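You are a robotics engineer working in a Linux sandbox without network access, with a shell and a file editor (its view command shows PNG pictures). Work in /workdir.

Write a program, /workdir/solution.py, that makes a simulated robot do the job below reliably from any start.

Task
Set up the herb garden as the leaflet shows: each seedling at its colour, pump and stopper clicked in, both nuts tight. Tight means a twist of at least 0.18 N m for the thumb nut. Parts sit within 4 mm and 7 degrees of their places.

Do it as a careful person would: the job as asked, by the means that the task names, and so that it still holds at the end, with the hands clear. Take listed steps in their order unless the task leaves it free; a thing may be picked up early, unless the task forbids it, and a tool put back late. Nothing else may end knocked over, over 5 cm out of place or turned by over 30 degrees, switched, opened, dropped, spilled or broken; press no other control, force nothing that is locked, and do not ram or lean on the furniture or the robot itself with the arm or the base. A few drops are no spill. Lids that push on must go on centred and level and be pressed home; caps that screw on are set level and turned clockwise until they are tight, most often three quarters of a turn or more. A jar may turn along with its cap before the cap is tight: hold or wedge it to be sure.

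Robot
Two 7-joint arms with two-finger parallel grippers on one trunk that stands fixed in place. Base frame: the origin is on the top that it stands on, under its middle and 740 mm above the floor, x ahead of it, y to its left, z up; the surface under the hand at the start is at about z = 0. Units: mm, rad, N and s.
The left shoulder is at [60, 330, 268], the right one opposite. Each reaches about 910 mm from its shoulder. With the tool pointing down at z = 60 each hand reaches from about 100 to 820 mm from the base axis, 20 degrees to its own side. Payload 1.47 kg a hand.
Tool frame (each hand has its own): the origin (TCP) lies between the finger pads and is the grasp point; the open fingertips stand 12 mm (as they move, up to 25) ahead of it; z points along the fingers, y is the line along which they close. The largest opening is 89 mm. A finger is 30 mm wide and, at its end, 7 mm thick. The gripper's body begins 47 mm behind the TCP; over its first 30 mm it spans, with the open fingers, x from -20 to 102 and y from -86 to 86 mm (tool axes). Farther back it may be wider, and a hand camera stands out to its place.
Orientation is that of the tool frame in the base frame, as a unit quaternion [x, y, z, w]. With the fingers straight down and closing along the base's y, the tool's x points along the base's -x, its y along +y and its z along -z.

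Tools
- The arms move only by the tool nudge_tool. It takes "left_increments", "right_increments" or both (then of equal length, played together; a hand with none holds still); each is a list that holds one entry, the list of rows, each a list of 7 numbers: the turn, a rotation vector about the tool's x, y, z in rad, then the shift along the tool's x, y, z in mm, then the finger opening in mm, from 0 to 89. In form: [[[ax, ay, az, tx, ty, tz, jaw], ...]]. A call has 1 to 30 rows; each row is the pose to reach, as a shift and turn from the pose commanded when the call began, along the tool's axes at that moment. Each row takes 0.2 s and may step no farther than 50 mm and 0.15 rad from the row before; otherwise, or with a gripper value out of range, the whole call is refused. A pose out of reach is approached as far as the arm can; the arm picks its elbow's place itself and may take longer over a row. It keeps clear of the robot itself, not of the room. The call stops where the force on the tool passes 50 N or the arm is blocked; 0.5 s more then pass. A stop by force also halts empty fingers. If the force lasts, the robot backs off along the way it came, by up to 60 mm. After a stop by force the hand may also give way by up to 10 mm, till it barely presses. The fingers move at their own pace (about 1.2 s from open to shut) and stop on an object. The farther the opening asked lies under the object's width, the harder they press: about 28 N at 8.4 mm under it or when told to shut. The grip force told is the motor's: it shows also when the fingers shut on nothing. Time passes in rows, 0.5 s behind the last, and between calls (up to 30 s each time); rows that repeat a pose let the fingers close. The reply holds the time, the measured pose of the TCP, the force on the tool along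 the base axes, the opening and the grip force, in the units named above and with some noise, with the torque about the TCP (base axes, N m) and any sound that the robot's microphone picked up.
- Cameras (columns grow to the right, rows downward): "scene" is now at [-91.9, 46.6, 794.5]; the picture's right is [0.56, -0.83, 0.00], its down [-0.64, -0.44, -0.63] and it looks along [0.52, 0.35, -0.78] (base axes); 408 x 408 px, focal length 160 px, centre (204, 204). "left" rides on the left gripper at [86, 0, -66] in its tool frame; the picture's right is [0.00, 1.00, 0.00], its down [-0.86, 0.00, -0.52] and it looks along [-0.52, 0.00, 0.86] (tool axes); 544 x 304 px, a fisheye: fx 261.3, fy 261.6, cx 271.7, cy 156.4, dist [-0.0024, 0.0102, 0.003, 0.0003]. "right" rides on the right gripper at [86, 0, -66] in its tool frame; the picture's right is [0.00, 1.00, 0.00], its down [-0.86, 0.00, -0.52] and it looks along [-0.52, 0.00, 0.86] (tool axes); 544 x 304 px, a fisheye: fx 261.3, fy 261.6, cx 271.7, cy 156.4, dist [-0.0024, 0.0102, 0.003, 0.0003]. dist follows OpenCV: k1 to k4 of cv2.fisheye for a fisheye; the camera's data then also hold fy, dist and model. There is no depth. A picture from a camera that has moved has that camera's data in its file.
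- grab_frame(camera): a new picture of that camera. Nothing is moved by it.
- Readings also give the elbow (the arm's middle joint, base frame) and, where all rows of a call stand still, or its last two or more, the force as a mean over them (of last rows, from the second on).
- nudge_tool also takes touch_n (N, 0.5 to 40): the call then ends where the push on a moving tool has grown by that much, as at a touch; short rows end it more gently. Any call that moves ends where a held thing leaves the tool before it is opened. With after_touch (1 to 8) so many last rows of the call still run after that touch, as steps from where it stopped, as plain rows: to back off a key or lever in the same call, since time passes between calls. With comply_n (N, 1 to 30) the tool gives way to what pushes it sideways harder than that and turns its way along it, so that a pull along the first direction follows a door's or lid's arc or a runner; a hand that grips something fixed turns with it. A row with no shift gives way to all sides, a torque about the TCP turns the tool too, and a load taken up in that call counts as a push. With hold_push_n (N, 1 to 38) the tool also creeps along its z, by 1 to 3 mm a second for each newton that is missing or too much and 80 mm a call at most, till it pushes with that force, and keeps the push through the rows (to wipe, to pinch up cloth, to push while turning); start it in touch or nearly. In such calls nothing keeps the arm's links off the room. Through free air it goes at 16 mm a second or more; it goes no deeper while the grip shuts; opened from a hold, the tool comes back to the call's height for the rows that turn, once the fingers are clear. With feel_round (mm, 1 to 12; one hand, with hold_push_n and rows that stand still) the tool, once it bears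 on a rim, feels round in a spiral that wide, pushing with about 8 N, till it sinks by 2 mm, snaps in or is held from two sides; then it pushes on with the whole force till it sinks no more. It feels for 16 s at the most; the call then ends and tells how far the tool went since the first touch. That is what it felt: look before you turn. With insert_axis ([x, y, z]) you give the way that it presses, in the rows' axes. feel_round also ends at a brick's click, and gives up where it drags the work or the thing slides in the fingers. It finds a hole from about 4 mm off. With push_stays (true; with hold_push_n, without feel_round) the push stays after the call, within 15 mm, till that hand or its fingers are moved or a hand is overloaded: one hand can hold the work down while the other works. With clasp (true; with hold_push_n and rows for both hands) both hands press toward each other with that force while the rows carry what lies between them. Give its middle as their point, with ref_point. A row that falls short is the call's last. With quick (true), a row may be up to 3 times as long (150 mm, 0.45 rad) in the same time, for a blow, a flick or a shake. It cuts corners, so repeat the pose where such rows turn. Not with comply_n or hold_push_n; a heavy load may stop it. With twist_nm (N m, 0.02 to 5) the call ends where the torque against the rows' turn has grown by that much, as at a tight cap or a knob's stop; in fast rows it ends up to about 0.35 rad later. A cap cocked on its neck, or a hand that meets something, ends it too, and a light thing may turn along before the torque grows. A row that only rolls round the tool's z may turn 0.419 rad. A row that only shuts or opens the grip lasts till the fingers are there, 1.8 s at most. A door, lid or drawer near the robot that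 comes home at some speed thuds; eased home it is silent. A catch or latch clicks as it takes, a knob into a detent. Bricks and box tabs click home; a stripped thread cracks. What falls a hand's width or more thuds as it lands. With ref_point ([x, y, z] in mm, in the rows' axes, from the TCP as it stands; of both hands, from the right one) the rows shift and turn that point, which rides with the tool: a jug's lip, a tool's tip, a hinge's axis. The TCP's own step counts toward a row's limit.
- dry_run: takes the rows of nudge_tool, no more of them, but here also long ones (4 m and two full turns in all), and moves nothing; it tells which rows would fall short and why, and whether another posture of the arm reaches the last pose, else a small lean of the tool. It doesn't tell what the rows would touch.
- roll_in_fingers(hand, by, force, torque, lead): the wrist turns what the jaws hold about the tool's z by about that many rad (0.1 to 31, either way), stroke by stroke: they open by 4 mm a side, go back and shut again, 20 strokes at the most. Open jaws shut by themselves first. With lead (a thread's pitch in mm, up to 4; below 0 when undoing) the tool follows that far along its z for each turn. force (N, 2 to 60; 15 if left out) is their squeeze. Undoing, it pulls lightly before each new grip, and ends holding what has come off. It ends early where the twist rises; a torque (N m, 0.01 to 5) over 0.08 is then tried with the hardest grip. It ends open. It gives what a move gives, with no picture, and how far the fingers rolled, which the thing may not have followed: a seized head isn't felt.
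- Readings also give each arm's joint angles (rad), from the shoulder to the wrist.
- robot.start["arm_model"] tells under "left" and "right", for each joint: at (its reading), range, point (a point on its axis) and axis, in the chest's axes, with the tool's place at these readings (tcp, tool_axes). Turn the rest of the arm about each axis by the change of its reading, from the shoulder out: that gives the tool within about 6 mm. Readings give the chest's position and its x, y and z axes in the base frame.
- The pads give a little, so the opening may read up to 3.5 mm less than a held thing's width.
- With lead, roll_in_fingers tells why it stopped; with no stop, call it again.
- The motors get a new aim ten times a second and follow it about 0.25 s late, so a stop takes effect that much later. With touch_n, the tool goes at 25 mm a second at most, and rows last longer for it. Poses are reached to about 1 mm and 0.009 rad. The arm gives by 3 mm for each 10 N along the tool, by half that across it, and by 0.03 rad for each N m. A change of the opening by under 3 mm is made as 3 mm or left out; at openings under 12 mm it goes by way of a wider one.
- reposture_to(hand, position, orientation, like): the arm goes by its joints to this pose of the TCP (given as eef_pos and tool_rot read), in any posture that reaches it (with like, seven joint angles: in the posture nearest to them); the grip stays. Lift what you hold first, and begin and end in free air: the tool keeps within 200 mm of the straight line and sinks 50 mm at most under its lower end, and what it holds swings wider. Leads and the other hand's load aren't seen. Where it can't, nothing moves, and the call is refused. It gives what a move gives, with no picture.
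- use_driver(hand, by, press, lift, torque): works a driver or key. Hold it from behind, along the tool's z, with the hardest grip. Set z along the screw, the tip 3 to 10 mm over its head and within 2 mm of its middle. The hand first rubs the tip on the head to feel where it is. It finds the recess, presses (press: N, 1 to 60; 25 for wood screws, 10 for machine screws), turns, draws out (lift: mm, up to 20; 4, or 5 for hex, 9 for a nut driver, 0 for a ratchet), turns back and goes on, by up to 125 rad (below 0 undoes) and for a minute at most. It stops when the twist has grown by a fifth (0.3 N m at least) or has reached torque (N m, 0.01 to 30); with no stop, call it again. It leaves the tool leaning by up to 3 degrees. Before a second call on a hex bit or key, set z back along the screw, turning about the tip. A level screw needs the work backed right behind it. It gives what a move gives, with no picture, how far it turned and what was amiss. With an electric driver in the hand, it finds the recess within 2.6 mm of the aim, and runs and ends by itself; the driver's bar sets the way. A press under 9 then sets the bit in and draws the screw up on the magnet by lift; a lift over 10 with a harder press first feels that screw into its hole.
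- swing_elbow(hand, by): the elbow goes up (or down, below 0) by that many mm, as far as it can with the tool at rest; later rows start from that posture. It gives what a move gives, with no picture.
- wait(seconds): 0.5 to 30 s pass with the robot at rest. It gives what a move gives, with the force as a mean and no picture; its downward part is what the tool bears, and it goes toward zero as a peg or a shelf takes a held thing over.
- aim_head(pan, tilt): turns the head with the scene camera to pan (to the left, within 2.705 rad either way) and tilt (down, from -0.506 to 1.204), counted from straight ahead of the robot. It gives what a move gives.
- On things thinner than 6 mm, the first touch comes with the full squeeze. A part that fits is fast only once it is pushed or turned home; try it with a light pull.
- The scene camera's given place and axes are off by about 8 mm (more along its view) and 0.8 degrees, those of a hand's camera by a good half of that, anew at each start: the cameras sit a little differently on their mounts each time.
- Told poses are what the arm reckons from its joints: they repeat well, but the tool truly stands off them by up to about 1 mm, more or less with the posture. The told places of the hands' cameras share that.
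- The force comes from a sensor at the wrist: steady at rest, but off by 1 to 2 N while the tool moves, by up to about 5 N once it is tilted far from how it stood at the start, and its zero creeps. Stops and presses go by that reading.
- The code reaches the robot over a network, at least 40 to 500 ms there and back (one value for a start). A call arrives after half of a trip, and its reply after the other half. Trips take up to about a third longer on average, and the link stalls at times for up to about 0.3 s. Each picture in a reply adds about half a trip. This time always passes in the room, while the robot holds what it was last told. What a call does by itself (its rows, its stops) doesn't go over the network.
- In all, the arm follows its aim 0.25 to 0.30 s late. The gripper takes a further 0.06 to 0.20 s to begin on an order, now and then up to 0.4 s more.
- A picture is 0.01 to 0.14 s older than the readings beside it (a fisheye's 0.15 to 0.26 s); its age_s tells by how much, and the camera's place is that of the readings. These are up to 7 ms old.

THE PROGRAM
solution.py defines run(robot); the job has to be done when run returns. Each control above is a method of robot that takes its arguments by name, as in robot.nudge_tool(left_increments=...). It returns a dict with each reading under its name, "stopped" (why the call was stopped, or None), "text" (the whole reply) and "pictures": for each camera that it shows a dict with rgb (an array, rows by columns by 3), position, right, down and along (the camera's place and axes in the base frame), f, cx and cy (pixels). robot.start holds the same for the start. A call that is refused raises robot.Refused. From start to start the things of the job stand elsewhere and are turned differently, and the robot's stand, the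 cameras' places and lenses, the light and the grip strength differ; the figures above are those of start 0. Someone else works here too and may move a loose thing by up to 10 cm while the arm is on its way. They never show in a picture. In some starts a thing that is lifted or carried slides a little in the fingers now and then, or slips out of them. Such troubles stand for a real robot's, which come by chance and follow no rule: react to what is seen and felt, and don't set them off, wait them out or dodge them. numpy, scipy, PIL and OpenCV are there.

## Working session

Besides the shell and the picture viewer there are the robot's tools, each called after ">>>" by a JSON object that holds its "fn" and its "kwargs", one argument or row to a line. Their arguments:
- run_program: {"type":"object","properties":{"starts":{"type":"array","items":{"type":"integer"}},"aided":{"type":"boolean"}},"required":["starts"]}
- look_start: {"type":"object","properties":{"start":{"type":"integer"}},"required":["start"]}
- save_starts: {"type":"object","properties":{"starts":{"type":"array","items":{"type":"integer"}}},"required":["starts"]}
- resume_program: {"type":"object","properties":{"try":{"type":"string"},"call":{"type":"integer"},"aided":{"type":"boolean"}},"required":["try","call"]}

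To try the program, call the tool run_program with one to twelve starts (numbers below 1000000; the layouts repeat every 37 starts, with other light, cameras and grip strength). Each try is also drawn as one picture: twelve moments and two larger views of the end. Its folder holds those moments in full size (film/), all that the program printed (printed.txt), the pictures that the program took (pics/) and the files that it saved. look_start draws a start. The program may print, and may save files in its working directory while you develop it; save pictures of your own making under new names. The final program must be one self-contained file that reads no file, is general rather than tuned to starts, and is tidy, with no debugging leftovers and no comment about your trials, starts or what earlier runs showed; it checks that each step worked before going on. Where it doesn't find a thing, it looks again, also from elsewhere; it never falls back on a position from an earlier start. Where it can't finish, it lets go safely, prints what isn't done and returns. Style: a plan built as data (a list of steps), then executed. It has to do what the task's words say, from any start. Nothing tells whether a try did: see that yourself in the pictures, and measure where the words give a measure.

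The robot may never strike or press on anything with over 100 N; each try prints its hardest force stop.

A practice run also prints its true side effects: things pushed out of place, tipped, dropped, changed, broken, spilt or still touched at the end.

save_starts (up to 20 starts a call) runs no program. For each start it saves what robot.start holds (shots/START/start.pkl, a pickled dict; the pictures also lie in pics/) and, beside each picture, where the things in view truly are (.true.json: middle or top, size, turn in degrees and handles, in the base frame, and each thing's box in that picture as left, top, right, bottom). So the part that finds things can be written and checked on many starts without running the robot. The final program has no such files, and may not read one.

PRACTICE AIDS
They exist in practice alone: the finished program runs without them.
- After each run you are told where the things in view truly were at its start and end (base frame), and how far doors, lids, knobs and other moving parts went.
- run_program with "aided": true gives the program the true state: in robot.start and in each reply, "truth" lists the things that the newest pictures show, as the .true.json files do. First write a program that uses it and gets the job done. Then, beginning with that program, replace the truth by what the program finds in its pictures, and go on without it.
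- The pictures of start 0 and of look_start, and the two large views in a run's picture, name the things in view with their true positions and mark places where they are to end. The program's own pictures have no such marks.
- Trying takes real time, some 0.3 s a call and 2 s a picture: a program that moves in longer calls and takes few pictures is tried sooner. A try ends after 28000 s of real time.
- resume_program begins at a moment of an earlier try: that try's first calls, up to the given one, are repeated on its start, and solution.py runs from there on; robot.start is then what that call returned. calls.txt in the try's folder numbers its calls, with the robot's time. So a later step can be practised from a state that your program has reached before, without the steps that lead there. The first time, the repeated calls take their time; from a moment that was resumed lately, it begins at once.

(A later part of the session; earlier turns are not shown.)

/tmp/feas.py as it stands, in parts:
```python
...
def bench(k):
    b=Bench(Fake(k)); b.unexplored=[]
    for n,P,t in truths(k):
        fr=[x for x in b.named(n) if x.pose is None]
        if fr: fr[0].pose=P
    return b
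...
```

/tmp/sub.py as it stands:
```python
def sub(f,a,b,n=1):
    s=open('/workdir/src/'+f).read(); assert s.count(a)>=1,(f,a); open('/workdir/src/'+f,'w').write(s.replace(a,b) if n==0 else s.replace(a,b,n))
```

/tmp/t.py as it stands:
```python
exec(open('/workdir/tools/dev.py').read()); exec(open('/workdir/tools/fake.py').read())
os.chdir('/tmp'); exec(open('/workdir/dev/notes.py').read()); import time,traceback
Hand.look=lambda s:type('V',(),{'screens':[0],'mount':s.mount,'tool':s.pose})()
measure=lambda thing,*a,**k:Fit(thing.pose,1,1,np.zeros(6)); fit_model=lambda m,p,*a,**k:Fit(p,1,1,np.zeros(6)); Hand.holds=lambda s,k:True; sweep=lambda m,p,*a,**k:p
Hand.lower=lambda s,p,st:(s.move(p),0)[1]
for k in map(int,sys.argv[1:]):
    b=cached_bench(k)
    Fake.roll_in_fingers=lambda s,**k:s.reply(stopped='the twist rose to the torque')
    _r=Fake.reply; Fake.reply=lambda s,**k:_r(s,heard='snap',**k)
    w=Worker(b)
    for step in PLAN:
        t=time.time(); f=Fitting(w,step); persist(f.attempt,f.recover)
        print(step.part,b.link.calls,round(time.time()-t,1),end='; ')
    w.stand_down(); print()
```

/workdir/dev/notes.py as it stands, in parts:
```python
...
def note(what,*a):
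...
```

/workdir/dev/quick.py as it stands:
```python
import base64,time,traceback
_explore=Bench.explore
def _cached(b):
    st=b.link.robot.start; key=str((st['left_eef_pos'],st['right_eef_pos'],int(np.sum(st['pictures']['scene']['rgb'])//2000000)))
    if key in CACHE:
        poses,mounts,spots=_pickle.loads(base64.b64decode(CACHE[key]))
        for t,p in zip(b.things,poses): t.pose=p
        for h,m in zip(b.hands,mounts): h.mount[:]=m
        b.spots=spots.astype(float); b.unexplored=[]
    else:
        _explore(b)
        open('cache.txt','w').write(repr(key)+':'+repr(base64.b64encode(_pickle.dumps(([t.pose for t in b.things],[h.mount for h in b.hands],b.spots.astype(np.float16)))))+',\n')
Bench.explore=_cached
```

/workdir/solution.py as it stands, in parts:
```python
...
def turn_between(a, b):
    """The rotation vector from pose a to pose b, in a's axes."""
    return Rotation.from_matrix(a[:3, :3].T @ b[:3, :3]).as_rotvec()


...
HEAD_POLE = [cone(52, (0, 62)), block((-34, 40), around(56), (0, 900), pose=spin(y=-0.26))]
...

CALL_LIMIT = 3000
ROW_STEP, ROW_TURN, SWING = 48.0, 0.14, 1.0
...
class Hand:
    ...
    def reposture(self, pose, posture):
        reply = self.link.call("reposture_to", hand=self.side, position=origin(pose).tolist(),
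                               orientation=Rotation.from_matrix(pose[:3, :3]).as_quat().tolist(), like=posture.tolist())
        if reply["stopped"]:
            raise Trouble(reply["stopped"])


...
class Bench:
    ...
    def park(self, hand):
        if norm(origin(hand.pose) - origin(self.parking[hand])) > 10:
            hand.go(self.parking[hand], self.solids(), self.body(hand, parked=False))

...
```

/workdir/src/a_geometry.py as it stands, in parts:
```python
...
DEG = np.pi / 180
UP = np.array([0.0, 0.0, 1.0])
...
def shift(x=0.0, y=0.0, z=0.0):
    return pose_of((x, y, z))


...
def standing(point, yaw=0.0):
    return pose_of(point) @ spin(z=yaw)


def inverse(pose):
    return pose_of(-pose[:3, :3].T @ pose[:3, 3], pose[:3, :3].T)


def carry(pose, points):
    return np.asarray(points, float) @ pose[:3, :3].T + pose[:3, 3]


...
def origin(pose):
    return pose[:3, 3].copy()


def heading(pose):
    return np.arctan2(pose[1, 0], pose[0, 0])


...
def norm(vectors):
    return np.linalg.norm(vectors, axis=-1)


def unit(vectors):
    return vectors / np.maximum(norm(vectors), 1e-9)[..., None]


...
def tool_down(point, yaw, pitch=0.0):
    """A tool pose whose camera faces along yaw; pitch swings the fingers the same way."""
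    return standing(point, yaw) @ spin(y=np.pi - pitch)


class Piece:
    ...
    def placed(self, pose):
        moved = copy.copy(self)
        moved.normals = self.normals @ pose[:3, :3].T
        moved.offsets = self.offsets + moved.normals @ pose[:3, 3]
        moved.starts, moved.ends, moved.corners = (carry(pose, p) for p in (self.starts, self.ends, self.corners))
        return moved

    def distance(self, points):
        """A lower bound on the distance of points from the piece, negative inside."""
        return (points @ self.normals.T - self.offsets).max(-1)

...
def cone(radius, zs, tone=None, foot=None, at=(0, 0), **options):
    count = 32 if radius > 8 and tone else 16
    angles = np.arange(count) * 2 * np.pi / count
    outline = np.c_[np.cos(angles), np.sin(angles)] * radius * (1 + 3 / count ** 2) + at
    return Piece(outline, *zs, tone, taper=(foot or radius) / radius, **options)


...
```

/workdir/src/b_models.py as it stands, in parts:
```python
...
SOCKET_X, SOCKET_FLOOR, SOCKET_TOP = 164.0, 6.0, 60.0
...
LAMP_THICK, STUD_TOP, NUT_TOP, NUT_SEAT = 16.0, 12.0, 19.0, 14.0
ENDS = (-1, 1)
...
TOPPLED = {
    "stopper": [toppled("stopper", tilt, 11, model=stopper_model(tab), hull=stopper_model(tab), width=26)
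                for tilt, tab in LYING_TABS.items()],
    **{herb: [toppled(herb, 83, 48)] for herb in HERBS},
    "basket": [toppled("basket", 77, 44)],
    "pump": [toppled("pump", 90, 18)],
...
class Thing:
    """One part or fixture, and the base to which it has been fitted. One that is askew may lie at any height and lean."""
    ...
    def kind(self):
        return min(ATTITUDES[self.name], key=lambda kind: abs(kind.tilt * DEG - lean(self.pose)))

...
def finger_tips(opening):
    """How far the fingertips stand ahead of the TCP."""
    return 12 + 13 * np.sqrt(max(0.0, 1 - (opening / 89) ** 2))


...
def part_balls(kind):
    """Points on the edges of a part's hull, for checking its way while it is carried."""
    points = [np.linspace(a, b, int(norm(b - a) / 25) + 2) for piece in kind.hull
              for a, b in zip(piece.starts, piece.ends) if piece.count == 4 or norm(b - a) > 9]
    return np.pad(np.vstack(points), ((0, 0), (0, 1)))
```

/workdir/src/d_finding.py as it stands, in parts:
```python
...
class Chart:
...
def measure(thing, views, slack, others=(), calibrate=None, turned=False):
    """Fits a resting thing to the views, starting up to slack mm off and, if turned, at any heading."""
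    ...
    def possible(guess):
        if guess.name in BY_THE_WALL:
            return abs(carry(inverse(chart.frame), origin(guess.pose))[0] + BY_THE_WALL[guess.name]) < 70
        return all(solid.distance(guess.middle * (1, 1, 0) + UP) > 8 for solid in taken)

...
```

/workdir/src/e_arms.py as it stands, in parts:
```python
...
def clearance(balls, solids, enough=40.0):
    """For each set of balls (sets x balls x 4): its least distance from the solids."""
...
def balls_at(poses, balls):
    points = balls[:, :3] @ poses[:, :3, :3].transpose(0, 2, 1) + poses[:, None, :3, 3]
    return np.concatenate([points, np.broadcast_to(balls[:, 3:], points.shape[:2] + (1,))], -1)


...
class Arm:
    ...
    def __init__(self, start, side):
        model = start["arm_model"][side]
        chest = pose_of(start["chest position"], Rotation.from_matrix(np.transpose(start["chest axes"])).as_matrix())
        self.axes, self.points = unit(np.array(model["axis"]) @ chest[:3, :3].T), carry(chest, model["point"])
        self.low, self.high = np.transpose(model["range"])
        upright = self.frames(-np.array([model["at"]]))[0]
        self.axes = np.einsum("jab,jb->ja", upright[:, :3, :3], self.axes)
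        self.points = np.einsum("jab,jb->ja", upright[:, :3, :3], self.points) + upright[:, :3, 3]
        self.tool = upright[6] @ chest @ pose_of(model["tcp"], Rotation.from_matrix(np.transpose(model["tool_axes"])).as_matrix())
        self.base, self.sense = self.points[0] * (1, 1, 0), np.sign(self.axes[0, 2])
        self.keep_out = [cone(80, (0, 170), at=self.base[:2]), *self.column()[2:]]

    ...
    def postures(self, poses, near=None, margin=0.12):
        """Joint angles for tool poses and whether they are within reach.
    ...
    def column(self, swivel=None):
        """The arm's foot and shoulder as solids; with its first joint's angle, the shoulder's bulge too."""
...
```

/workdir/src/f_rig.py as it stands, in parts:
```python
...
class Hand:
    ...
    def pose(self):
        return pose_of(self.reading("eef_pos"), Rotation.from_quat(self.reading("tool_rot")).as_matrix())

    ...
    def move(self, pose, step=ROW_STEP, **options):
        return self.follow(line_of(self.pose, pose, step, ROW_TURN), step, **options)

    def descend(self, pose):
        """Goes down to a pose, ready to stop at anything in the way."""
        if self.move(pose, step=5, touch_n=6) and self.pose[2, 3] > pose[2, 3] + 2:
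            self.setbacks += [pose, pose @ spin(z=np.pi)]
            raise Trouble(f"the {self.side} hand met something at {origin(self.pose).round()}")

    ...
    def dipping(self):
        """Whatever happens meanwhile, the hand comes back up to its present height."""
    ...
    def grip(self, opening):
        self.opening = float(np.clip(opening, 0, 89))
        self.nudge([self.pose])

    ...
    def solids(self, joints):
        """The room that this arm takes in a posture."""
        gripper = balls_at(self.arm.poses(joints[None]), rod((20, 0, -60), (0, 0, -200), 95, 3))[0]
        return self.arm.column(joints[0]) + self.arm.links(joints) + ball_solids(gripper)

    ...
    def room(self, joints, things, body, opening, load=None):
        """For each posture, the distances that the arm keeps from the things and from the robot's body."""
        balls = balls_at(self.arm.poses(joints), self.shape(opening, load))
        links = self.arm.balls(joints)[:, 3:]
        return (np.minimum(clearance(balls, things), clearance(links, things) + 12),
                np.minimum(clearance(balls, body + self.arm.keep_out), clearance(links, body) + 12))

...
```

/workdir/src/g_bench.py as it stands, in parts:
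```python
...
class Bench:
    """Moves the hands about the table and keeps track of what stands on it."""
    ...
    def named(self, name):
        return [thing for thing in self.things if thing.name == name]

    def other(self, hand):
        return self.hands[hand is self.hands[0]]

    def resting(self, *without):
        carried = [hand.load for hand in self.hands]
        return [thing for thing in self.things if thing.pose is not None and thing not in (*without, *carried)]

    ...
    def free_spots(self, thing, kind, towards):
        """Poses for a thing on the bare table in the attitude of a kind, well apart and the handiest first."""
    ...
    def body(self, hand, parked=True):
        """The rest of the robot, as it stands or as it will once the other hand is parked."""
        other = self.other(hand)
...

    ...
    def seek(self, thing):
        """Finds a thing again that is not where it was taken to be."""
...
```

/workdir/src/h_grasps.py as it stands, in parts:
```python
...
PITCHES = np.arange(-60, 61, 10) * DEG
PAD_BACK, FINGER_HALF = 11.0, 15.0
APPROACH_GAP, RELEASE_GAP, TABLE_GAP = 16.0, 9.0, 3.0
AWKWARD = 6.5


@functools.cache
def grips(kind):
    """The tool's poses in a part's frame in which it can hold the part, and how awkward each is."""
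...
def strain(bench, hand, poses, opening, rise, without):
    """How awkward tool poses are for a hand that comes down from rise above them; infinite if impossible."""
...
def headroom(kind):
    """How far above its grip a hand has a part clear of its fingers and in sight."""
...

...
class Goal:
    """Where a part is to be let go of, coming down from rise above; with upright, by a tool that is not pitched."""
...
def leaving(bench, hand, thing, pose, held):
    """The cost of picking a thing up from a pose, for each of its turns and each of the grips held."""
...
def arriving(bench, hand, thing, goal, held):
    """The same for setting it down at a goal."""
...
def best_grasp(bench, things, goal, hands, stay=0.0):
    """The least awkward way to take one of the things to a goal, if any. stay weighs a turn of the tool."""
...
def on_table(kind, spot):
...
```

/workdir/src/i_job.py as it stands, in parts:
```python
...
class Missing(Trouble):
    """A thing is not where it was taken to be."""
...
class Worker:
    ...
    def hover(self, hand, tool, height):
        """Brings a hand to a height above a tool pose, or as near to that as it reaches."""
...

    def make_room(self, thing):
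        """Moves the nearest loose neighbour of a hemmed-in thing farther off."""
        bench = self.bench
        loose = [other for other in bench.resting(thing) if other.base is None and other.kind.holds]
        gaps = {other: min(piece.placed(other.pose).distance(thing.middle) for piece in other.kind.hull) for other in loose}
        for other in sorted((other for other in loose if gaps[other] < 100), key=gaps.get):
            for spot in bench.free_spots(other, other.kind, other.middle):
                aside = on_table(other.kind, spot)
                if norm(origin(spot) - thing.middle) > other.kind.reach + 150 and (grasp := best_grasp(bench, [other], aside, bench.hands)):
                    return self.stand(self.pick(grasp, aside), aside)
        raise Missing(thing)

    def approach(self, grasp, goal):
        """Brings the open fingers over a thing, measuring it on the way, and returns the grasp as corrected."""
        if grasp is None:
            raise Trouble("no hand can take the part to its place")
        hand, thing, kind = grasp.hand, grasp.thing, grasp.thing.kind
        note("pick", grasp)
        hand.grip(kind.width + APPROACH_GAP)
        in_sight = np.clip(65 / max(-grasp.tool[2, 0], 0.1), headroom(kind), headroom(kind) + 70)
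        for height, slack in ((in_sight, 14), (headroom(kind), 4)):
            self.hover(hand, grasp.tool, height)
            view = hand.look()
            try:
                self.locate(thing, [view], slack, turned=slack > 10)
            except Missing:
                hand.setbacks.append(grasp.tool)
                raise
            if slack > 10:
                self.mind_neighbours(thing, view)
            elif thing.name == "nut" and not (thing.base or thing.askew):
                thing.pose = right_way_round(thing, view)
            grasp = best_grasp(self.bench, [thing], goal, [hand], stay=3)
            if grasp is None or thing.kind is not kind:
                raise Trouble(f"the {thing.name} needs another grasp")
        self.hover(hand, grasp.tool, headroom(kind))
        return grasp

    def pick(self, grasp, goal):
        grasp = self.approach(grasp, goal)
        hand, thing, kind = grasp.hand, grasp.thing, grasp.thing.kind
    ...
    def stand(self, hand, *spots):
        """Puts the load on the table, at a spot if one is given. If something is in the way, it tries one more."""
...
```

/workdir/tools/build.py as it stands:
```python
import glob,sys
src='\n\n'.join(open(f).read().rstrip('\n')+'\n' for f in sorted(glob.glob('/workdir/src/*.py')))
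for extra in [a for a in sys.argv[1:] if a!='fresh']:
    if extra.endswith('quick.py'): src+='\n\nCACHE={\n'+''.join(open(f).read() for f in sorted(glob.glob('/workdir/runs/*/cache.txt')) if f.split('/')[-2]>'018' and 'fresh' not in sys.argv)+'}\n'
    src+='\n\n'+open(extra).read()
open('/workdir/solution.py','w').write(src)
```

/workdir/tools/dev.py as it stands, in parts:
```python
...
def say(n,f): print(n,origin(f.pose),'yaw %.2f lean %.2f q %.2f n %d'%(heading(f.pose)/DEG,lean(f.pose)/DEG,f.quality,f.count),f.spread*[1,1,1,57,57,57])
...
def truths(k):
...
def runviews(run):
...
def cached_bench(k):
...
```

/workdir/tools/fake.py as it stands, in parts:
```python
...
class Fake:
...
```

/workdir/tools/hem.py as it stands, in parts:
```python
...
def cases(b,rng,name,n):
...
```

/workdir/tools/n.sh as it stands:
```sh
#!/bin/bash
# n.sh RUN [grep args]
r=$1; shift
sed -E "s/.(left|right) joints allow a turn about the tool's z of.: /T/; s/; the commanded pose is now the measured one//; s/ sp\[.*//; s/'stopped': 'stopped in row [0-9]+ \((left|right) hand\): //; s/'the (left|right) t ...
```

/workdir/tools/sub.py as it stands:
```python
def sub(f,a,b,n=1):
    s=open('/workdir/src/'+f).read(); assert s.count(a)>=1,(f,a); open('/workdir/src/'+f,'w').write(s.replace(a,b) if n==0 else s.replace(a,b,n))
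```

```bash
cd /workdir; cat > /tmp/d.py <<'E'
exec(open('/workdir/tools/dev.py').read()); exec(open('/workdir/tools/fake.py').read())
b=cached_bench(21); t=b.named('pump')[0]
log,V=runviews('027_start21')
T=[x for x in log[144][2]['truth'] if 'pump' in x['name']][0]; print(T)
best=max((measure(Thing('pump',standing((T['centre'][0],T['centre'][1],0))@TOPPLED['pump'][0].rest),[V[133],V[144],V[130]],6,turned=True),),key=lambda f:f.quality)
say('p',best); t.pose=best.pose
held,costs=grips(t.kind); P=(t.pose@t.kind.turns[:,None]@held).reshape(-1,4,4)
for h in b.hands:
    j,r=h.arm.postures(P); a,c=h.room(j,b.solids(t),b.body(h),50)
    for i in np.argsort(-np.where(r,np.minimum(a,c),-999))[:6]: print(h.side,r[i],a[i].round(1),c[i].round(1),origin(P[i]),P[i][:3,2])
    print((costs+leaving(b,h,t,t.pose,held).min(0)).min())
E
python3 /tmp/d.py
```

```text
{'name': 'water pump', 'centre': [135.0, 279.0, 17.0], 'size': [34.0, 34.0, 46.0], 'yaw': 83.0, 'tilt': 90, 'foot_top_z': [-6.0, 40.0]}
p [114.7  281.71  16.79] yaw 173.36 lean 90.00 q 0.75 n 170 [0.28 0.22 0.   0.   0.   0.98]
left True -2.2 -7.1 [154.03 279.79  26.66] [-0.88 -0.03 -0.48]
left True -1.5 -7.2 [154.18 281.08  31.49] [-0.88 -0.03 -0.48]
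left True -4.3 -7.2 [154.6  284.72  29.97] [-0.89 -0.15 -0.43]
left True -6.3 -8.1 [152.43 277.32  33.94] [-0.76  0.09 -0.64]
left True -2.1 -8.2 [152.79 280.44  28.53] [-0.78 -0.08 -0.62]
left True -8.2 -5.5 [149.77 284.43  28.51] [-0.55 -0.37 -0.75]
inf
right True 0.7 -0.0 [147.98 282.3   33.36] [-0.78 -0.08 -0.62]
right True -0.5 1.1 [148.98 277.72  30.32] [-0.5   0.06 -0.87]
right True -0.5 1.1 [148.98 277.72  35.32] [-0.5   0.06 -0.87]
right True -0.7 1.1 [151.38 282.2   34.43] [-0.66 -0.12 -0.74]
right True -0.8 1.9 [145.87 278.08  35.06] [-0.64  0.07 -0.77]
right True -0.9 5.3 [150.83 277.5   35.06] [-0.64  0.07 -0.77]
inf
```

```bash
cd /workdir; cat >> src/h_grasps.py <<'E'


def takeable(bench, thing, *without):
    """Whether some hand can get at a thing where it is, if other things were gone."""
    kind = thing.kind
    tools = thing.pose @ kind.turns[:, None] @ grips(kind)[0]
    return any(strain(bench, hand, tools, kind.width + APPROACH_GAP, headroom(kind), [thing, *without]).min() < 2 * AWKWARD
               for hand in bench.hands)


def best_shove(bench, thing):
    """A hand, the pose of its shut fingers behind a hemmed-in thing and the shift that pushes it into the open, if any."""
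    kind, middle = thing.kind, thing.middle * (1, 1, 0)
    balls, solids, runs = part_balls(kind), bench.solids(thing)[1:] + bench.fixed, np.arange(0, 111, 10)
    tools, pushes, costs = [], [], []
    for yaw in np.arange(0, 360, 10) * DEG:
        frame = standing(middle, yaw)
        way = frame[:3, 1]
        rooms = clearance(balls_at(np.array([shift(*run * way) @ thing.pose for run in runs]), balls), solids)
        bare = np.array([bench.spots[np.argmin(norm(bench.spots[:, :2] - (middle + run * way)[:2])), 2] for run in runs])
        free = np.minimum.accumulate(rooms) > min(rooms[0], 0) - 2
        gains = np.where(free, np.minimum(rooms - rooms[0], 25) / 4 + np.clip(bare, 0, 50) / 25 - runs / 80, -np.inf)
        best = np.argmax(gains)
        if rooms[best] < rooms[0] + 5:
            continue
        rear = carry(inverse(frame) @ thing.pose, kind.corners)[:, 1].min()
        rolling = abs(way @ np.cross(thing.pose[:3, 2], UP))
        for aside, pitch, flip in itertools.product((0, -5, 5), PITCHES[1:-1], (0, np.pi)):
            pads = (aside, rear - SHOVE_GAP, 3 + PAD_BACK * np.cos(pitch) + FINGER_HALF * abs(np.sin(pitch)))
            tools.append(frame @ tool_down(pads, flip, pitch) @ shift(z=PAD_BACK - finger_tips(SHUT)))
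            pushes.append((runs[best] + SHOVE_GAP / 2) * way)
            costs.append(3 * rolling + abs(aside) / 5 - gains[best])
    found = []
    for hand in bench.hands if tools else ():
        total = costs + strain(bench, hand, np.array(tools), SHUT, headroom(kind), [])
        for share in (0.5, 1):
            moved = np.array([shift(*share * push) @ tool for tool, push in zip(tools, pushes)])
            total += strain(bench, hand, moved, SHUT, headroom(kind), [thing]) / 4
        found.append((total.min(), hand, tools[np.argmin(total)], pushes[np.argmin(total)]))
    return min((shove for shove in found if shove[0] < np.inf), key=lambda shove: shove[0], default=None)
E
python3 - <<'E'
import sys; sys.path.insert(0,'/workdir/tools')
from sub import sub
sub('h_grasps.py','AWKWARD = 6.5\n','AWKWARD = 6.5\nSHUT, SHOVE_GAP = 4.0, 16.0\n')
E
cat > /tmp/h2.py <<'E'
import sys
exec(open('/workdir/tools/hem.py').read().split("if __name__")[0])
for k in map(int,sys.argv[1:]):
    b=cached_bench(k); rng=np.random.default_rng(k)
    for name in('pump','basket','mint','nut','stopper'):
        thing,poses=cases(b,rng,name,8); old=thing.pose; s=''
        for P in poses:
            thing.pose=P
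            near=min([(min(p.placed(o.pose).distance(thing.middle) for p in o.kind.hull),o.name) for o in b.resting(thing)]+[(min(p.distance(thing.middle) for p in b.fixed),'robot')])[1]
            n=0
            while not takeable(b,thing) and n<3:
                sh=best_shove(b,thing)
                if sh is None: n='X'; break
                thing.pose=shift(*sh[3]-unit(sh[3])*8)@thing.pose; n+=1
            if n: s+=f' {near}:{n}'
        thing.pose=old
        print(k,name,s,flush=True)
E
(python3 /tmp/h2.py 0 3 21 > /tmp/o1 2>&1 &); time python3 /tmp/h2.py 4 12 17 > /tmp/o2 2>&1; cat /tmp/o1 /tmp/o2
```

```text
0 pump  basil:1 tank:1 lamp:1 tank:1 thyme:1
0 basket  basket:1 mint:1
0 mint  basil:1 leaflet:X
0 nut  tank:X basket:1 lamp:1 tank:1 stopper:1
0 stopper  nut:1 robot:X nut:1 tank:X robot:X tank:X basket:X
3 pump  tank:1 tank:1 tank:1 tank:1 sage:1
3 basket  robot:1 robot:X robot:1 pump:2 tank:1 pump:1
3 mint  lamp:1 nut:1 basket:2 basil:1
3 nut  tank:1 lamp:1 tank:1 pump:1 lamp:1 leaflet:1 tank:X
3 stopper  pump:1 nut:1 tank:1 tank:1 tank:2
21 pump  basket:1 basket:1 basket:X basket:1 basket:1
21 basket  robot:1 tank:1 basket:1
21 mint  lamp:1
21 nut  mint:1 lamp:2 basket:1 lamp:1 sage:1 basket:X tank:2
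21 stopper  deck:1 robot:X basket:X basket:X robot:X robot:X tank:X
4 pump  sage:1 robot:1 robot:1 robot:X thyme:1 thyme:1
4 basket  tank:1 basket:X lamp:2 tank:1 tank:1
4 mint  tank:1 carton:1 robot:X basket:1 sage:1
4 nut  basket:1 tank:1 lamp:1 leaflet:1 tank:2 tank:1 tank:1
4 stopper  lamp:X robot:X tank:X tank:X
12 pump  thyme:X tank:1 sage:1
12 basket  stopper:2 basil:1 basket:2 stopper:1
12 mint  basket:2 nut:1 lamp:X
12 nut  sage:X nut:1 lamp:1 tank:1 tank:1 tank:X lamp:X
12 stopper  tank:X basket:1 lamp:2 pump:X tank:X pump:X lamp:1
17 pump  tank:X robot:X sage:1 nut:1 tank:X
17 basket  basket:X carton:1
17 mint  basil:1 lamp:1 basket:1
17 nut  basil:1 mint:X tank:1 basket:1 mint:X stopper:1 tank:1
17 stopper  tank:1 lamp:X lamp:X tank:X lamp:X basket:X
real	7m52.807s
user	7m47.631s
sys	0m4.658s
```

```bash
cd /workdir; python3 - <<'E'
import sys; sys.path.insert(0,'/workdir/tools')
from sub import sub
sub('h_grasps.py','itertools.product((0, -5, 5), PITCHES[1:-1], (0, np.pi))','itertools.product((0, -5, 5, -10, 10), PITCHES[1:-1], (0, np.pi))')
sub('h_grasps.py','''    return min((shove for shove in found if shove[0] < np.inf), key=lambda shove: shove[0], default=None)
''','''    cost, *shove = min(found, key=lambda choice: choice[0], default=(np.inf,))
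    return shove if cost < np.inf else None
''')
s=open('src/i_job.py').read()
a=s.index('    def make_room('); b=s.index('    def approach(')
new='''    def make_room(self, thing):
        """Moves a loose neighbour that hems a thing in farther off, or else pushes the thing into the open."""
        bench = self.bench
        loose = [other for other in bench.resting(thing) if other.base is None and other.kind.holds]
        gaps = {other: min(piece.placed(other.pose).distance(thing.middle) for piece in other.kind.hull) for other in loose}
        near = sorted((other for other in loose if gaps[other] < thing.kind.reach + 80), key=gaps.get)
        if any(takeable(bench, thing, other) and self.set_aside(other, thing) for other in near):
            return
        if not (self.shove(thing) or any(self.set_aside(other, thing) for other in near)):
            raise Missing(thing)

    def set_aside(self, other, thing):
        """Moves another thing well away from a thing, and tells whether that was possible."""
        bench = self.bench
        for spot in bench.free_spots(other, other.kind, other.middle) if takeable(bench, other) else ():
            aside = on_table(other.kind, spot)
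            if norm(origin(spot) - thing.middle) > other.kind.reach + thing.kind.reach + 110:
                if grasp := best_grasp(bench, [other], aside, bench.hands):
                    self.stand(self.pick(grasp, aside), aside)
                    return True
        return False

    def shove(self, thing):
        """Pushes a thing over the table to where there is more room, and tells whether that was possible."""
        if thing.askew or thing.kind.height > thing.kind.top == 0 or not (shove := best_shove(self.bench, thing)):
            return False
        hand, tool, push = shove
        note("shove", hand, tool, thing.name, push)
        hand.grip(SHUT)
        self.hover(hand, tool, headroom(thing.kind))
        with hand.dipping():
            hand.descend(tool)
            hand.move(shift(*push) @ tool, step=4, touch_n=6)
            thing.pose = shift(*(origin(hand.pose) - origin(tool) - unit(push) * SHOVE_GAP / 2) * (1, 1, 0)) @ thing.pose
            hand.move(shift(*-6 * unit(push)) @ hand.pose)
        hand.grip(89)
        self.bench.seek(thing)
        return True

'''.replace("thing.askew or thing.kind.height > thing.kind.top == 0 or not","thing.askew or thing.kind.support > 2 or not")
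open('src/i_job.py','w').write(s[:a]+new+s[b:])
E
python3 tools/build.py dev/notes.py dev/quick.py dev/record.py; (python3 tools/t.py 0 > /tmp/o1 2>&1 &) ; python3 tools/t.py 24 2>&1 | tail -3; cat /tmp/o1
```

```text
pump 53 47.5; deck 79 0.8; stopper 100 0.4; basket 122 2.1; basket 143 1.6; basket 165 1.1; basket 186 0.8; basil 205 1.2; thyme 226 0.8; mint 250 1.1; sage 271 1.0; post 292 0.8; post 311 0.6; lamp 336 2.3; nut 363 1.3; nut 389 1.0; 
pump 39 10.0; deck 65 1.1; stopper 83 0.4; basket 104 2.3; basket 123 2.0; basket 149 1.9; basket 172 1.2; basil 190 1.4; thyme 210 1.4; mint 228 1.4; sage 247 1.8; post 266 1.0; post 284 0.7; lamp 305 2.2; nut 331 1.4; Trying again: the nut is not where it was
Traceback (most recent call last):
  File "/workdir/tools/t.py", line 14, in <module>
    t=time.time(); f=Fitting(w,step); persist(f.attempt,f.recover)
                                      ~~~~~~~^^^^^^^^^^^^^^^^^^^^^
  File "/workdir/src/j_steps.py", line 237, in persist
    recover(trouble)
    ~~~~~~~^^^^^^^^^
  File "/workdir/src/j_steps.py", line 219, in recover
    self.bench.seek(trouble.thing)
    ~~~~~~~~~~~~~~~^^^^^^^^^^^^^^^
  File "/workdir/src/g_bench.py", line 217, in seek
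    self.survey(focus)
    ~~~~~~~~~~~^^^^^^^
  File "/workdir/src/g_bench.py", line 162, in survey
    unseen *= 1 - 0.7 * self.sight(views[-1].pose, points, self.blinds(hand, hand.joints))
                                   ^^^^^^^^^^^^^^
AttributeError: 'V' object has no attribute 'pose'
```

```bash
cd /workdir; python3 tools/t.py 0 > /dev/null 2>&1; tail -12 /tmp/notes.txt | cut -c1-200; tools/n.sh 026_start0 | grep "pick nut"
```

```text
 318   581 locate lamp q1.00 n1 [0.0 0.0 0.0][0.0 0.0 0.0] at [160.5 574.8 196.0] sp[0.0 0.0 0.0 0.0 0.0 0.0]
 319   583 load nut q1.00 n1 [0.0 -0.0 0.0][0.0 0.0 0.0] sp[0.0 0.0 0.0 0.0 0.0 0.0]
 319   583 load nut q1.00 n1 [0.0 -0.0 0.0][0.0 0.0 0.0] sp[0.0 0.0 0.0 0.0 0.0 0.0]
 319   583 locate lamp q1.00 n1 [0.0 0.0 0.0][0.0 0.0 0.0] at [160.5 574.8 196.0] sp[0.0 0.0 0.0 0.0 0.0 0.0]
 319   583 locate stud q1.00 n1 [0.0 0.0 0.0][0.0 0.0 0.0] at [156.6 738.8 212.0] sp[0.0 0.0 0.0 0.0 0.0 0.0]
 323   589 pick nut left c0.1 pitch 0 at [156.6 738.8 216.0]
 325   591 locate nut q1.00 n1 [0.0 0.0 0.0][0.0 0.0 0.0] at [156.6 738.8 216.0] sp[0.0 0.0 0.0 0.0 0.0 0.0]
 326   595 locate nut q1.00 n1 [0.0 0.0 0.0][0.0 0.0 0.0] at [156.6 738.8 216.0] sp[0.0 0.0 0.0 0.0 0.0 0.0]
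 329   599 rolled left p[156.6 738.8 247.4] F[0.0 0.0 0.0] M[0.00 0.00 0.00] w43.5 g0.0 off[0.0 0.0 0.0] {'stopped': 'the twist rose to the torque', 'arm_model': {'left': {'at': [-1.51372, -0.26616, -
 331   604 locate lamp q1.00 n1 [0.0 0.0 0.0][0.0 0.0 0.0] at [160.5 574.8 196.0] sp[0.0 0.0 0.0 0.0 0.0 0.0]
 331   604 locate nut q1.00 n1 [0.0 0.0 0.0][0.0 0.0 0.0] at [156.6 738.8 210.0] sp[0.0 0.0 0.0 0.0 0.0 0.0]
 331   604 TROUBLE the nut is not where it was
 601  1105 pick nut left c1.1 pitch 0 at [459.2 290.0 0.0]
 625  1150 pick nut left c0.1 pitch 0 at [160.9 737.4 216.0]
 638  1329 pick nut left c3.6 pitch 0 at [403.9 367.5 0.0]
 664  1381 pick nut left c4.7 pitch 0 at [172.4 409.5 216.0]
 687  1726 pick nut left c6.6 pitch 0 at [171.2 409.7 216.0]
```

```bash
cd /workdir; cat > /tmp/d.py <<'E'
exec(open('/workdir/tools/dev.py').read()); exec(open('/workdir/tools/fake.py').read())
rows=[]
for k in range(37):
    b=Bench(Fake(k)); b.unexplored=[]
    T=[t for t in truths(k) if t[0]=='tank']
    if not T: print(k,'no tank'); continue
    tank=b.named('tank')[0]; tank.pose=T[0][1]
    lamp=b.named('lamp')[0]; lamp.pose=tank.pose@shift(z=196)
    nut=b.named('nut')[0]; nut.pose=shift(2000,0,0); out=[]
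    for e in ENDS:
        G=lamp.pose@shift(e*SOCKET_X,0,NUT_SEAT+6); d=norm((origin(G)-b.hands[0].arm.base)[:2])
        if d>260: continue
        for dd in (0,8):
            g=Goal(shift(*-dd*unit((origin(G)-b.hands[0].arm.base)*(1,1,0)))@G,70,True)
            out.append(f'd{d-dd:.0f} '+' '.join(f'{arriving(b,h,nut,g,grips(nut.kind)[0]).min():.1f}' for h in b.hands))
    if out: print(k,origin(tank.pose).round(),round(heading(tank.pose)/DEG),out,flush=True)
E
python3 /tmp/d.py
```

```text
0 [161. 575.   0.] 91 ['d132 inf inf', 'd124 inf inf']
1 [135. 178.   0.] 0 ['d176 0.1 0.5', 'd168 0.1 0.4']
3 [241.  78.   0.] 120 ['d148 0.8 inf', 'd140 1.9 inf']
4 [202. 543.   0.] 13 ['d177 0.1 inf', 'd169 0.1 inf']
7 [291. 267.   0.] -91 ['d255 0.0 inf', 'd247 0.0 inf']
8 [251. 241.   0.] -79 ['d175 0.1 inf', 'd167 0.1 inf']
9 [251. 400.   0.] -87 ['d220 0.0 1.4', 'd212 0.0 3.0']
10 [276. 268.   0.] 85 ['d252 0.0 inf', 'd244 0.0 inf']
11 [300. 230.   0.] -87 ['d240 0.0 inf', 'd232 0.0 inf']
13 [198. 595.  -0.] -157 ['d201 0.1 inf', 'd193 0.1 inf']
14 [117. 629.  -0.] -156 ['d250 0.0 inf', 'd242 0.0 inf']
15 [304. 185.   0.] -89 ['d242 0.0 inf', 'd234 0.0 inf']
16 [186. 540.   0.] 166 ['d252 0.0 inf', 'd244 0.0 inf']
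17 [247. 517.   0.] -92 ['d183 0.1 inf', 'd175 0.1 inf']
18 [261. 274.   0.] 100 ['d202 0.1 inf', 'd194 0.1 inf']
19 [316. 169.   0.] -84 ['d239 0.0 inf', 'd231 0.0 inf']
20 [214. 145.   0.] -91 ['d158 0.2 inf', 'd150 0.7 inf']
23 [130. 203.   0.] 0 ['d158 0.3 1.5', 'd150 0.8 3.1']
24 [159. 520.  -0.] 177 ['d209 0.1 inf', 'd201 0.1 inf']
25 [306. 163.   0.] -94 ['d257 0.0 inf', 'd249 0.0 inf']
26 [262. 265.   0.] -93 ['d232 0.0 inf', 'd224 0.0 inf']
27 [239. 395.   0.] -90 ['d204 0.1 8.8', 'd196 0.1 inf']
29 [255. 232.   0.] -82 ['d184 0.1 inf', 'd176 0.1 inf']
30 [265.  73.   0.] -91 ['d228 0.0 0.6', 'd220 0.0 1.7']
32 [231. 275.   0.] -97 ['d219 0.0 inf', 'd211 0.1 inf']
35 [193. 579.   0.] 27 ['d175 0.1 inf', 'd167 0.1 inf']
36 [298. 285.   0.] -82 ['d245 0.0 inf', 'd237 0.0 inf']
```

```bash
cd /workdir; tools/n.sh 026_start0 | tail -32; tools/n.sh 026_start0 | grep "locate tank" | awk '{print $1,$(NF-5),$(NF-4),$(NF-3)}' | tr '\n' ';' | cut -c1-1500
```

```text
 638  1329 locate nut q0.58 n99 [0.7 0.9 0.0] at [159.6 735.4 210.0] T[0.4 0.6 -0.5]t0
 638  1329 STEP nut
 638  1329 pick nut left c3.6 pitch 0 at [403.9 367.5 0.0]
 642  1335 locate nut q0.75 n89 [0.2 0.3 0.0] at [404.1 367.8 0.0] T[-0.1 -0.8 0.5]t0
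 644  1340 locate nut q0.55 n124 [0.1 0.1 0.0] at [404.3 367.9 0.0] T[-0.3 -0.9 0.5]t0
 647  1346 gripped left p[404.0 367.5 28.3] F[0.2 0.5 -0.2] M[-0.06 0.03 -0.02] w27.3 g24.8 off[-0.3 -0.4 -0.1] 
 653  1355 load nut q0.61 n25 [-1.4 0.2 0.0][0.0 -0.1 0.0] T[-0.5 0.1 0.4]t0
 653  1355 load nut q0.66 n21 [0.2 0.3 -5.8][0.0 -24.5 0.0] T[-0.5 0.1 0.4]t0
 653  1355 locate lamp q0.75 n199 [0.7 0.1 0.0] at [165.9 571.9 196.0] T[-0.9 0.1 0.0]t0
 655  1358 load nut q0.58 n30 [-1.4 0.3 0.0] T[-1.0 0.2 0.4]t0
 655  1358 load nut q0.42 n32 [-0.2 0.3 -6.3][0.0 -23.1 0.0] T[-1.0 0.2 0.4]t0
 655  1358 locate lamp q0.66 n177 [-0.2 0.1 0.0][0.0 0.0 0.1] at [165.9 572.1 196.0] T[-0.9 -0.1 0.0]t0
 655  1358 locate stud q0.74 n37 [-1.3 -0.5 0.0] at [172.4 409.5 212.0]
 660  1366 lowered left p[173.0 409.8 251.8] F[0.1 0.3 -0.1] M[-0.04 0.03 -0.02] w26.9 g24.0 off[0.2 0.1 7.5] 
 661  1376 felt left p[168.2 410.3 243.9] F[0.1 0.4 -0.1] M[-0.03 0.07 -0.02] w26.9 g24.2 off {SANK', T[1.222, -0.873], went: [-4.9, 0.1, -8.0], 'stopped in row 2 (left hand)': 'it sank and bears again, or is h
 662  1377 lowered left p[168.3 410.2 243.9] F[0.0 0.1 0.0] M[-0.03 0.05 -0.02] w26.9 g23.6 off[0.1 -0.1 -0.4] 
 664  1381 pick nut left c4.7 pitch 0 at [172.4 409.5 216.0]
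 667  1384 locate nut q0.61 n57 [1.5 -2.2 0.0] at [170.0 410.5 216.0] T[0.0 -0.5 0.5]t1
 669  1388 locate nut q0.61 n66 [-0.7 -0.0 0.0] at [170.6 411.0 216.0] T[-0.6 -1.0 0.5]t1
 672  1458 rolled left p[169.0 410.5 245.3] F[0.0 0.0 -0.3] M[0.01 0.02 -0.02] w40.6 g0.0 off {'fingers rolled': 8.378, 'strokes': 8}
 673  1520 rolled left p[168.8 410.6 245.5] F[-0.2 0.2 -0.4] M[-0.02 -0.02 -0.01] w42.1 g0.0 off {'fingers rolled': 7.156, 'strokes': 7}
 674  1583 rolled left p[168.1 410.3 245.3] F[-0.1 0.4 -0.5] M[-0.05 -0.01 -0.01] w41.7 g0.0 off {'fingers rolled': 7.156, 'strokes': 7}
 675  1647 rolled left p[168.8 410.2 244.6] F[-0.2 0.4 -0.5] M[-0.04 -0.02 -0.02] w42.1 g0.1 off {'fingers rolled': 7.33, 'strokes': 7}
 676  1711 rolled left p[168.2 410.3 244.3] F[-0.3 0.4 -0.5] M[-0.04 -0.05 -0.02] w40.6 g0.0 off {'fingers rolled': 7.33, 'strokes': 7}
 677  1713 TROUBLE the nut is not where it was
 687  1726 locate nut q0.75 n224 [1.7 -0.2 -6.0][-0.1 1.2 -0.0] at [169.0 410.2 210.0] T[0.1 -0.1 0.5]t0
 687  1726 pick nut left c6.6 pitch 0 at [171.2 409.7 216.0]
 691  1731 locate nut q0.75 n87 [-0.4 0.3 0.0] at [171.5 410.1 216.0] T[-2.5 -0.1 -5.5]t0
 693  1735 locate nut q0.72 n122 [0.1 1.6 0.0] at [173.1 410.1 216.0] T[-4.1 -0.1 -5.5]t0
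 696  1754 rolled left p[171.5 410.7 247.1] F[-0.2 0.7 -0.6] M[-0.09 -0.02 -0.01] w42.1 g0.2 off {'stopped': 'the twist at the wrist rose to the torque asked for', 'fingers rolled': 0.471, 'strokes': 2}
 699  1759 locate lamp q0.75 n218 [2.2 -0.2 0.0][0.0 0.0 -0.2] at [166.0 571.8 196.0] T[-1.0 0.2 0.0]t0
 699  1759 locate nut q0.58 n75 [-1.9 -2.6 0.0] at [169.8 409.7 210.0] T[0.2 0.3 0.5]t0
113 [160.5 574.3 0.0];115 [160.2 574.7 0.0];129 [160.9 574.8 0.0];135 [160.7 574.8 0.0];165 [163.1 572.8 0.0];518 [162.7 572.5 -0.0];520 [162.8 572.4 -0.0];534 [162.7 572.5 -0.0];548 [163.8 572.8 -0.0];550 [164.0 572.8 -0.0];564 [162.9 572.4 -0.0];570 [163.6 572.0 -0.0];595 [163.4 571.6 -0.0];601 [164.2 572.2 -0.0];
```

```bash
cd /workdir; cat > dev/exp9.py <<'E'
def run(robot):
    np.set_printoptions(suppress=True, precision=2, linewidth=200)
    b=Bench(robot); h=b.hands[0]; b.park(b.hands[1])
    for z in (245,200,300):
      for rel in (0,30,60,90,120,150,180,-30,-60,-90,-120,-150):
        bearing=38*DEG; way=np.array([np.cos(bearing),np.sin(bearing),0])
        P=lambda r:tool_down(h.arm.base+r*way+z*UP,bearing+np.pi+rel*DEG)
        if z!=245 and rel not in(0,60,-60): continue
        try:
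            j=h.arm.postures([P(260)])[0][0]; h.reposture(P(260),j)
        except Trouble as e: print(z,rel,e); continue
        h.grip(44)
        rs=np.arange(200,85,-4); start=h.pose
        rows=[[*turn_between(start,P(r)),*carry(inverse(start),origin(P(r))),44] for r in rs]
        r=robot.dry_run(left_increments=[np.round(rows,5).tolist()])
        js,ok=h.arm.postures([P(r) for r in rs]); room=h.room(js,[],HEAD_POLE,44)[1]
        print(z,rel,'model reach to',rs[ok].min() if ok.any() else None,'room to',rs[room>3].min() if (room>3).any() else None,'|',r['text'][:420].replace('\n',' '))
E
python3 tools/build.py dev/exp9.py; sed -i 's/^CALL_LIMIT/note=lambda *a:0\nCALL_LIMIT/' solution.py
```

```text
(no output)
```

>>> {"fn": "run_program", "kwargs": {
  "starts": [0],
  "aided": true
}}

```text
start 0: the program ran to its end; ended at 69 s after 58 calls; force stops 0; side effects: none; picture: runs/028_start0/film.png
truly, at the start (base frame, mm): herb garden tank middle [161.0, 575.0, 35.0], turned 91.0 degrees; planting deck middle [344.0, 875.0, 26.0], turned 2.0 degrees; net basket middle [349.0, 465.0, 26.0], turned -6.0 degrees; basil seedling middle [352.0, 145.0, 47.0], turned -90.0 degrees; net basket middle [124.0, 225.0, 26.0], turned -143.0 degrees; thyme seedling middle [213.0, 67.0, 43.0], turned -91.0 degrees; net basket middle [631.0, 183.0, 26.0], turned 172.0 degrees; mint seedling middle [489.0, 77.0, 43.0], turned -167.0 degrees; net basket middle [377.0, 267.0, 26.0], turned -20.0 degrees; sage seedling middle [406.0, 14.0, 43.0], turned 127.0 degrees; lamp post middle [206.0, 983.0, 115.0], turned -55.0 degrees; lamp post middle [258.0, 1020.0, 115.0], turned -55.0 degrees; grow lamp middle [424.0, 597.0, 22.0], turned -92.0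 degrees; water pump middle [248.0, 273.0, 17.0], turned -116.0 degrees; thumb nut middle [404.0, 367.0, 10.0], turned 96.0 degrees; thumb nut middle [459.0, 290.0, 10.0], turned -168.0 degrees
truly, at the end (base frame, mm): herb garden tank middle [161.0, 575.0, 35.0], turned 91.0 degrees; planting deck middle [344.0, 875.0, 26.0], turned 2.0 degrees; net basket middle [349.0, 465.0, 26.0], turned -6.0 degrees; basil seedling middle [352.0, 145.0, 47.0], turned -90.0 degrees; net basket middle [124.0, 225.0, 26.0], turned -143.0 degrees; thyme seedling middle [213.0, 67.0, 43.0], turned -91.0 degrees; net basket middle [631.0, 183.0, 26.0], turned 172.0 degrees; mint seedling middle [489.0, 77.0, 43.0], turned -167.0 degrees; net basket middle [377.0, 267.0, 26.0], turned -20.0 degrees; sage seedling middle [406.0, 14.0, 43.0], turned 127.0 degrees; lamp post middle [206.0, 983.0, 115.0], turned -55.0 degrees; lamp post middle [258.0, 1020.0, 115.0], turned -55.0 degrees; grow lamp middle [424.0, 597.0, 22.0], turned -92.0 degrees; water pump middle [248.0, 273.0, 17.0], turned -116.0 degrees; thumb nut middle [404.0, 367.0, 10.0], turned 96.0 degrees; thumb nut middle [459.0, 290.0, 10.0], turned -168.0 degrees
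ture reaches the last pose from here; it does with the tool turned by [-0.157, 0.209, 0.0] rad about the base axes)
245 -30 model reach to 88 room to 136 | left hand would fall short: row 28, 29 (row 28: the arm would meet the robot's body; short by 3.0 mm and 0.0 rad; no clear posture reaches the last pose from here; it does with the tool turned by [-0.209, 0.157, 0.0] rad about the base axes)
245 -60 model reach to 88 room to 140 | left hand would fall short: row 22, 23, 24, 25, 26, 27, 28, 29 (row 22: the arm would meet the robot's body; short by 3.0 mm and 0.0 rad; no clear posture reaches the last pose from here)
245 -90 model reach to 88 room to 148 | left hand would fall short: row 18, 19, 20, 21, 22, 23, 24, 25, 26, 27, 28, 29 (row 18: the arm would meet the robot's body; short by 4.0 mm and 0.0 rad; no clear posture reaches the last pose from here)
245 -120 model reach to 88 room to 140 | left hand would fall short: row 20, 21, 22, 23, 24, 25, 26, 27, 28, 29 (row 20: the arm would meet the robot's body; short by 4.0 mm and 0.0 rad; no clear posture reaches the last pose from here)
245 -150 model reach to 88 room to 168 | left hand would fall short: row 23, 24, 25, 26, 27, 28, 29 (row 23: the arm would meet the robot's body; short by 4.0 mm and 0.0 rad; no clear posture reaches the last pose from here)
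200 0 model reach to 88 room to 136 | left hand would fall short: row 21, 22, 23, 24, 25, 26, 27, 28, 29 (row 21: the arm would meet the robot's body; short by 6.0 mm and 0.0 rad; no clear posture reaches the last pose from here)
200 60 model reach to 88 room to 140 | left hand would fall short: row 19, 20, 21, 22, 23, 24, 25, 26, 27, 28, 29 (row 19: the arm would meet the robot's body; short by 3.0 mm and 0.0 rad; no clear posture reaches the last pose from here)
200 -60 model reach to 88 room to 140 | left hand would fall short: row 23, 24, 25, 26, 27, 28, 29 (row 23: the arm would meet the robot's body; short by 7.0 mm and 0.0 rad; no clear posture reaches the last pose from here)
300 0 model reach to 88 room to 104 | every row is in reach
300 60 model reach to 88 room to 136 | left hand would fall short: row 27, 28, 29 (row 27: the arm would meet the robot's body; short by 6.0 mm and 0.0 rad; no clear posture reaches the last pose from here)
300 -60 model reach to 88 room to 136 | left hand would fall short: row 27, 28, 29 (row 27: the arm would meet the robot's body; short by 4.0 mm and 0.0 rad; no clear posture reaches the last pose from here)
```

```bash
cd /workdir; sed -E 's/left hand would fall short: row ([0-9]+).*/first bad row \1/' runs/028_start0/printed.txt | awk '{ if ($(NF-1)=="row") print $1,$2,"model",$9,"real",200-4*($NF-2); else print $1,$2,"model",$9,"real <=88"}'
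```

```text
245 0 model 136 real <=88
245 30 model 136 real 100
245 60 model 140 real 128
245 90 model 148 real 136
245 120 model 140 real 120
245 150 model 168 real 136
245 180 model 188 real 152
245 -30 model 136 real 96
245 -60 model 140 real 120
245 -90 model 148 real 136
245 -120 model 140 real 128
245 -150 model 168 real 116
200 0 model 136 real 124
200 60 model 140 real 132
200 -60 model 140 real 116
300 0 model 104 real <=88
300 60 model 136 real 100
300 -60 model 136 real 100
```

```bash
cd /workdir; python3 - <<'E'
import sys; sys.path.insert(0,'/workdir/tools')
from sub import sub
sub('e_arms.py','self.keep_out = [cone(80, (0, 170), at=self.base[:2]), *self.column()[2:]]','self.keep_out = [cone(80, (0, 170), at=self.base[:2]), cone(63, (170, 345), at=self.base[:2])]')
E
python3 /tmp/d.py 2>&1 | head -3; python3 tools/t.py 0 2>&1 | tail -1;  python3 tools/build.py dev/notes.py dev/quick.py dev/record.py
```

```text
0 [161. 575.   0.] 91 ['d132 1.6 inf', 'd124 3.1 inf']
1 [135. 178.   0.] 0 ['d176 0.1 0.5', 'd168 0.1 0.4']
3 [241.  78.   0.] 120 ['d148 0.2 inf', 'd140 0.6 inf']
pump 39 7.3; deck 65 1.1; stopper 83 0.4; basket 104 2.1; basket 123 1.7; basket 149 1.5; basket 172 0.9; basil 190 1.1; thyme 210 1.1; mint 228 1.1; sage 247 1.4; post 266 0.8; post 284 0.7; lamp 306 1.6; nut 332 1.0; nut 358 1.0; 
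```

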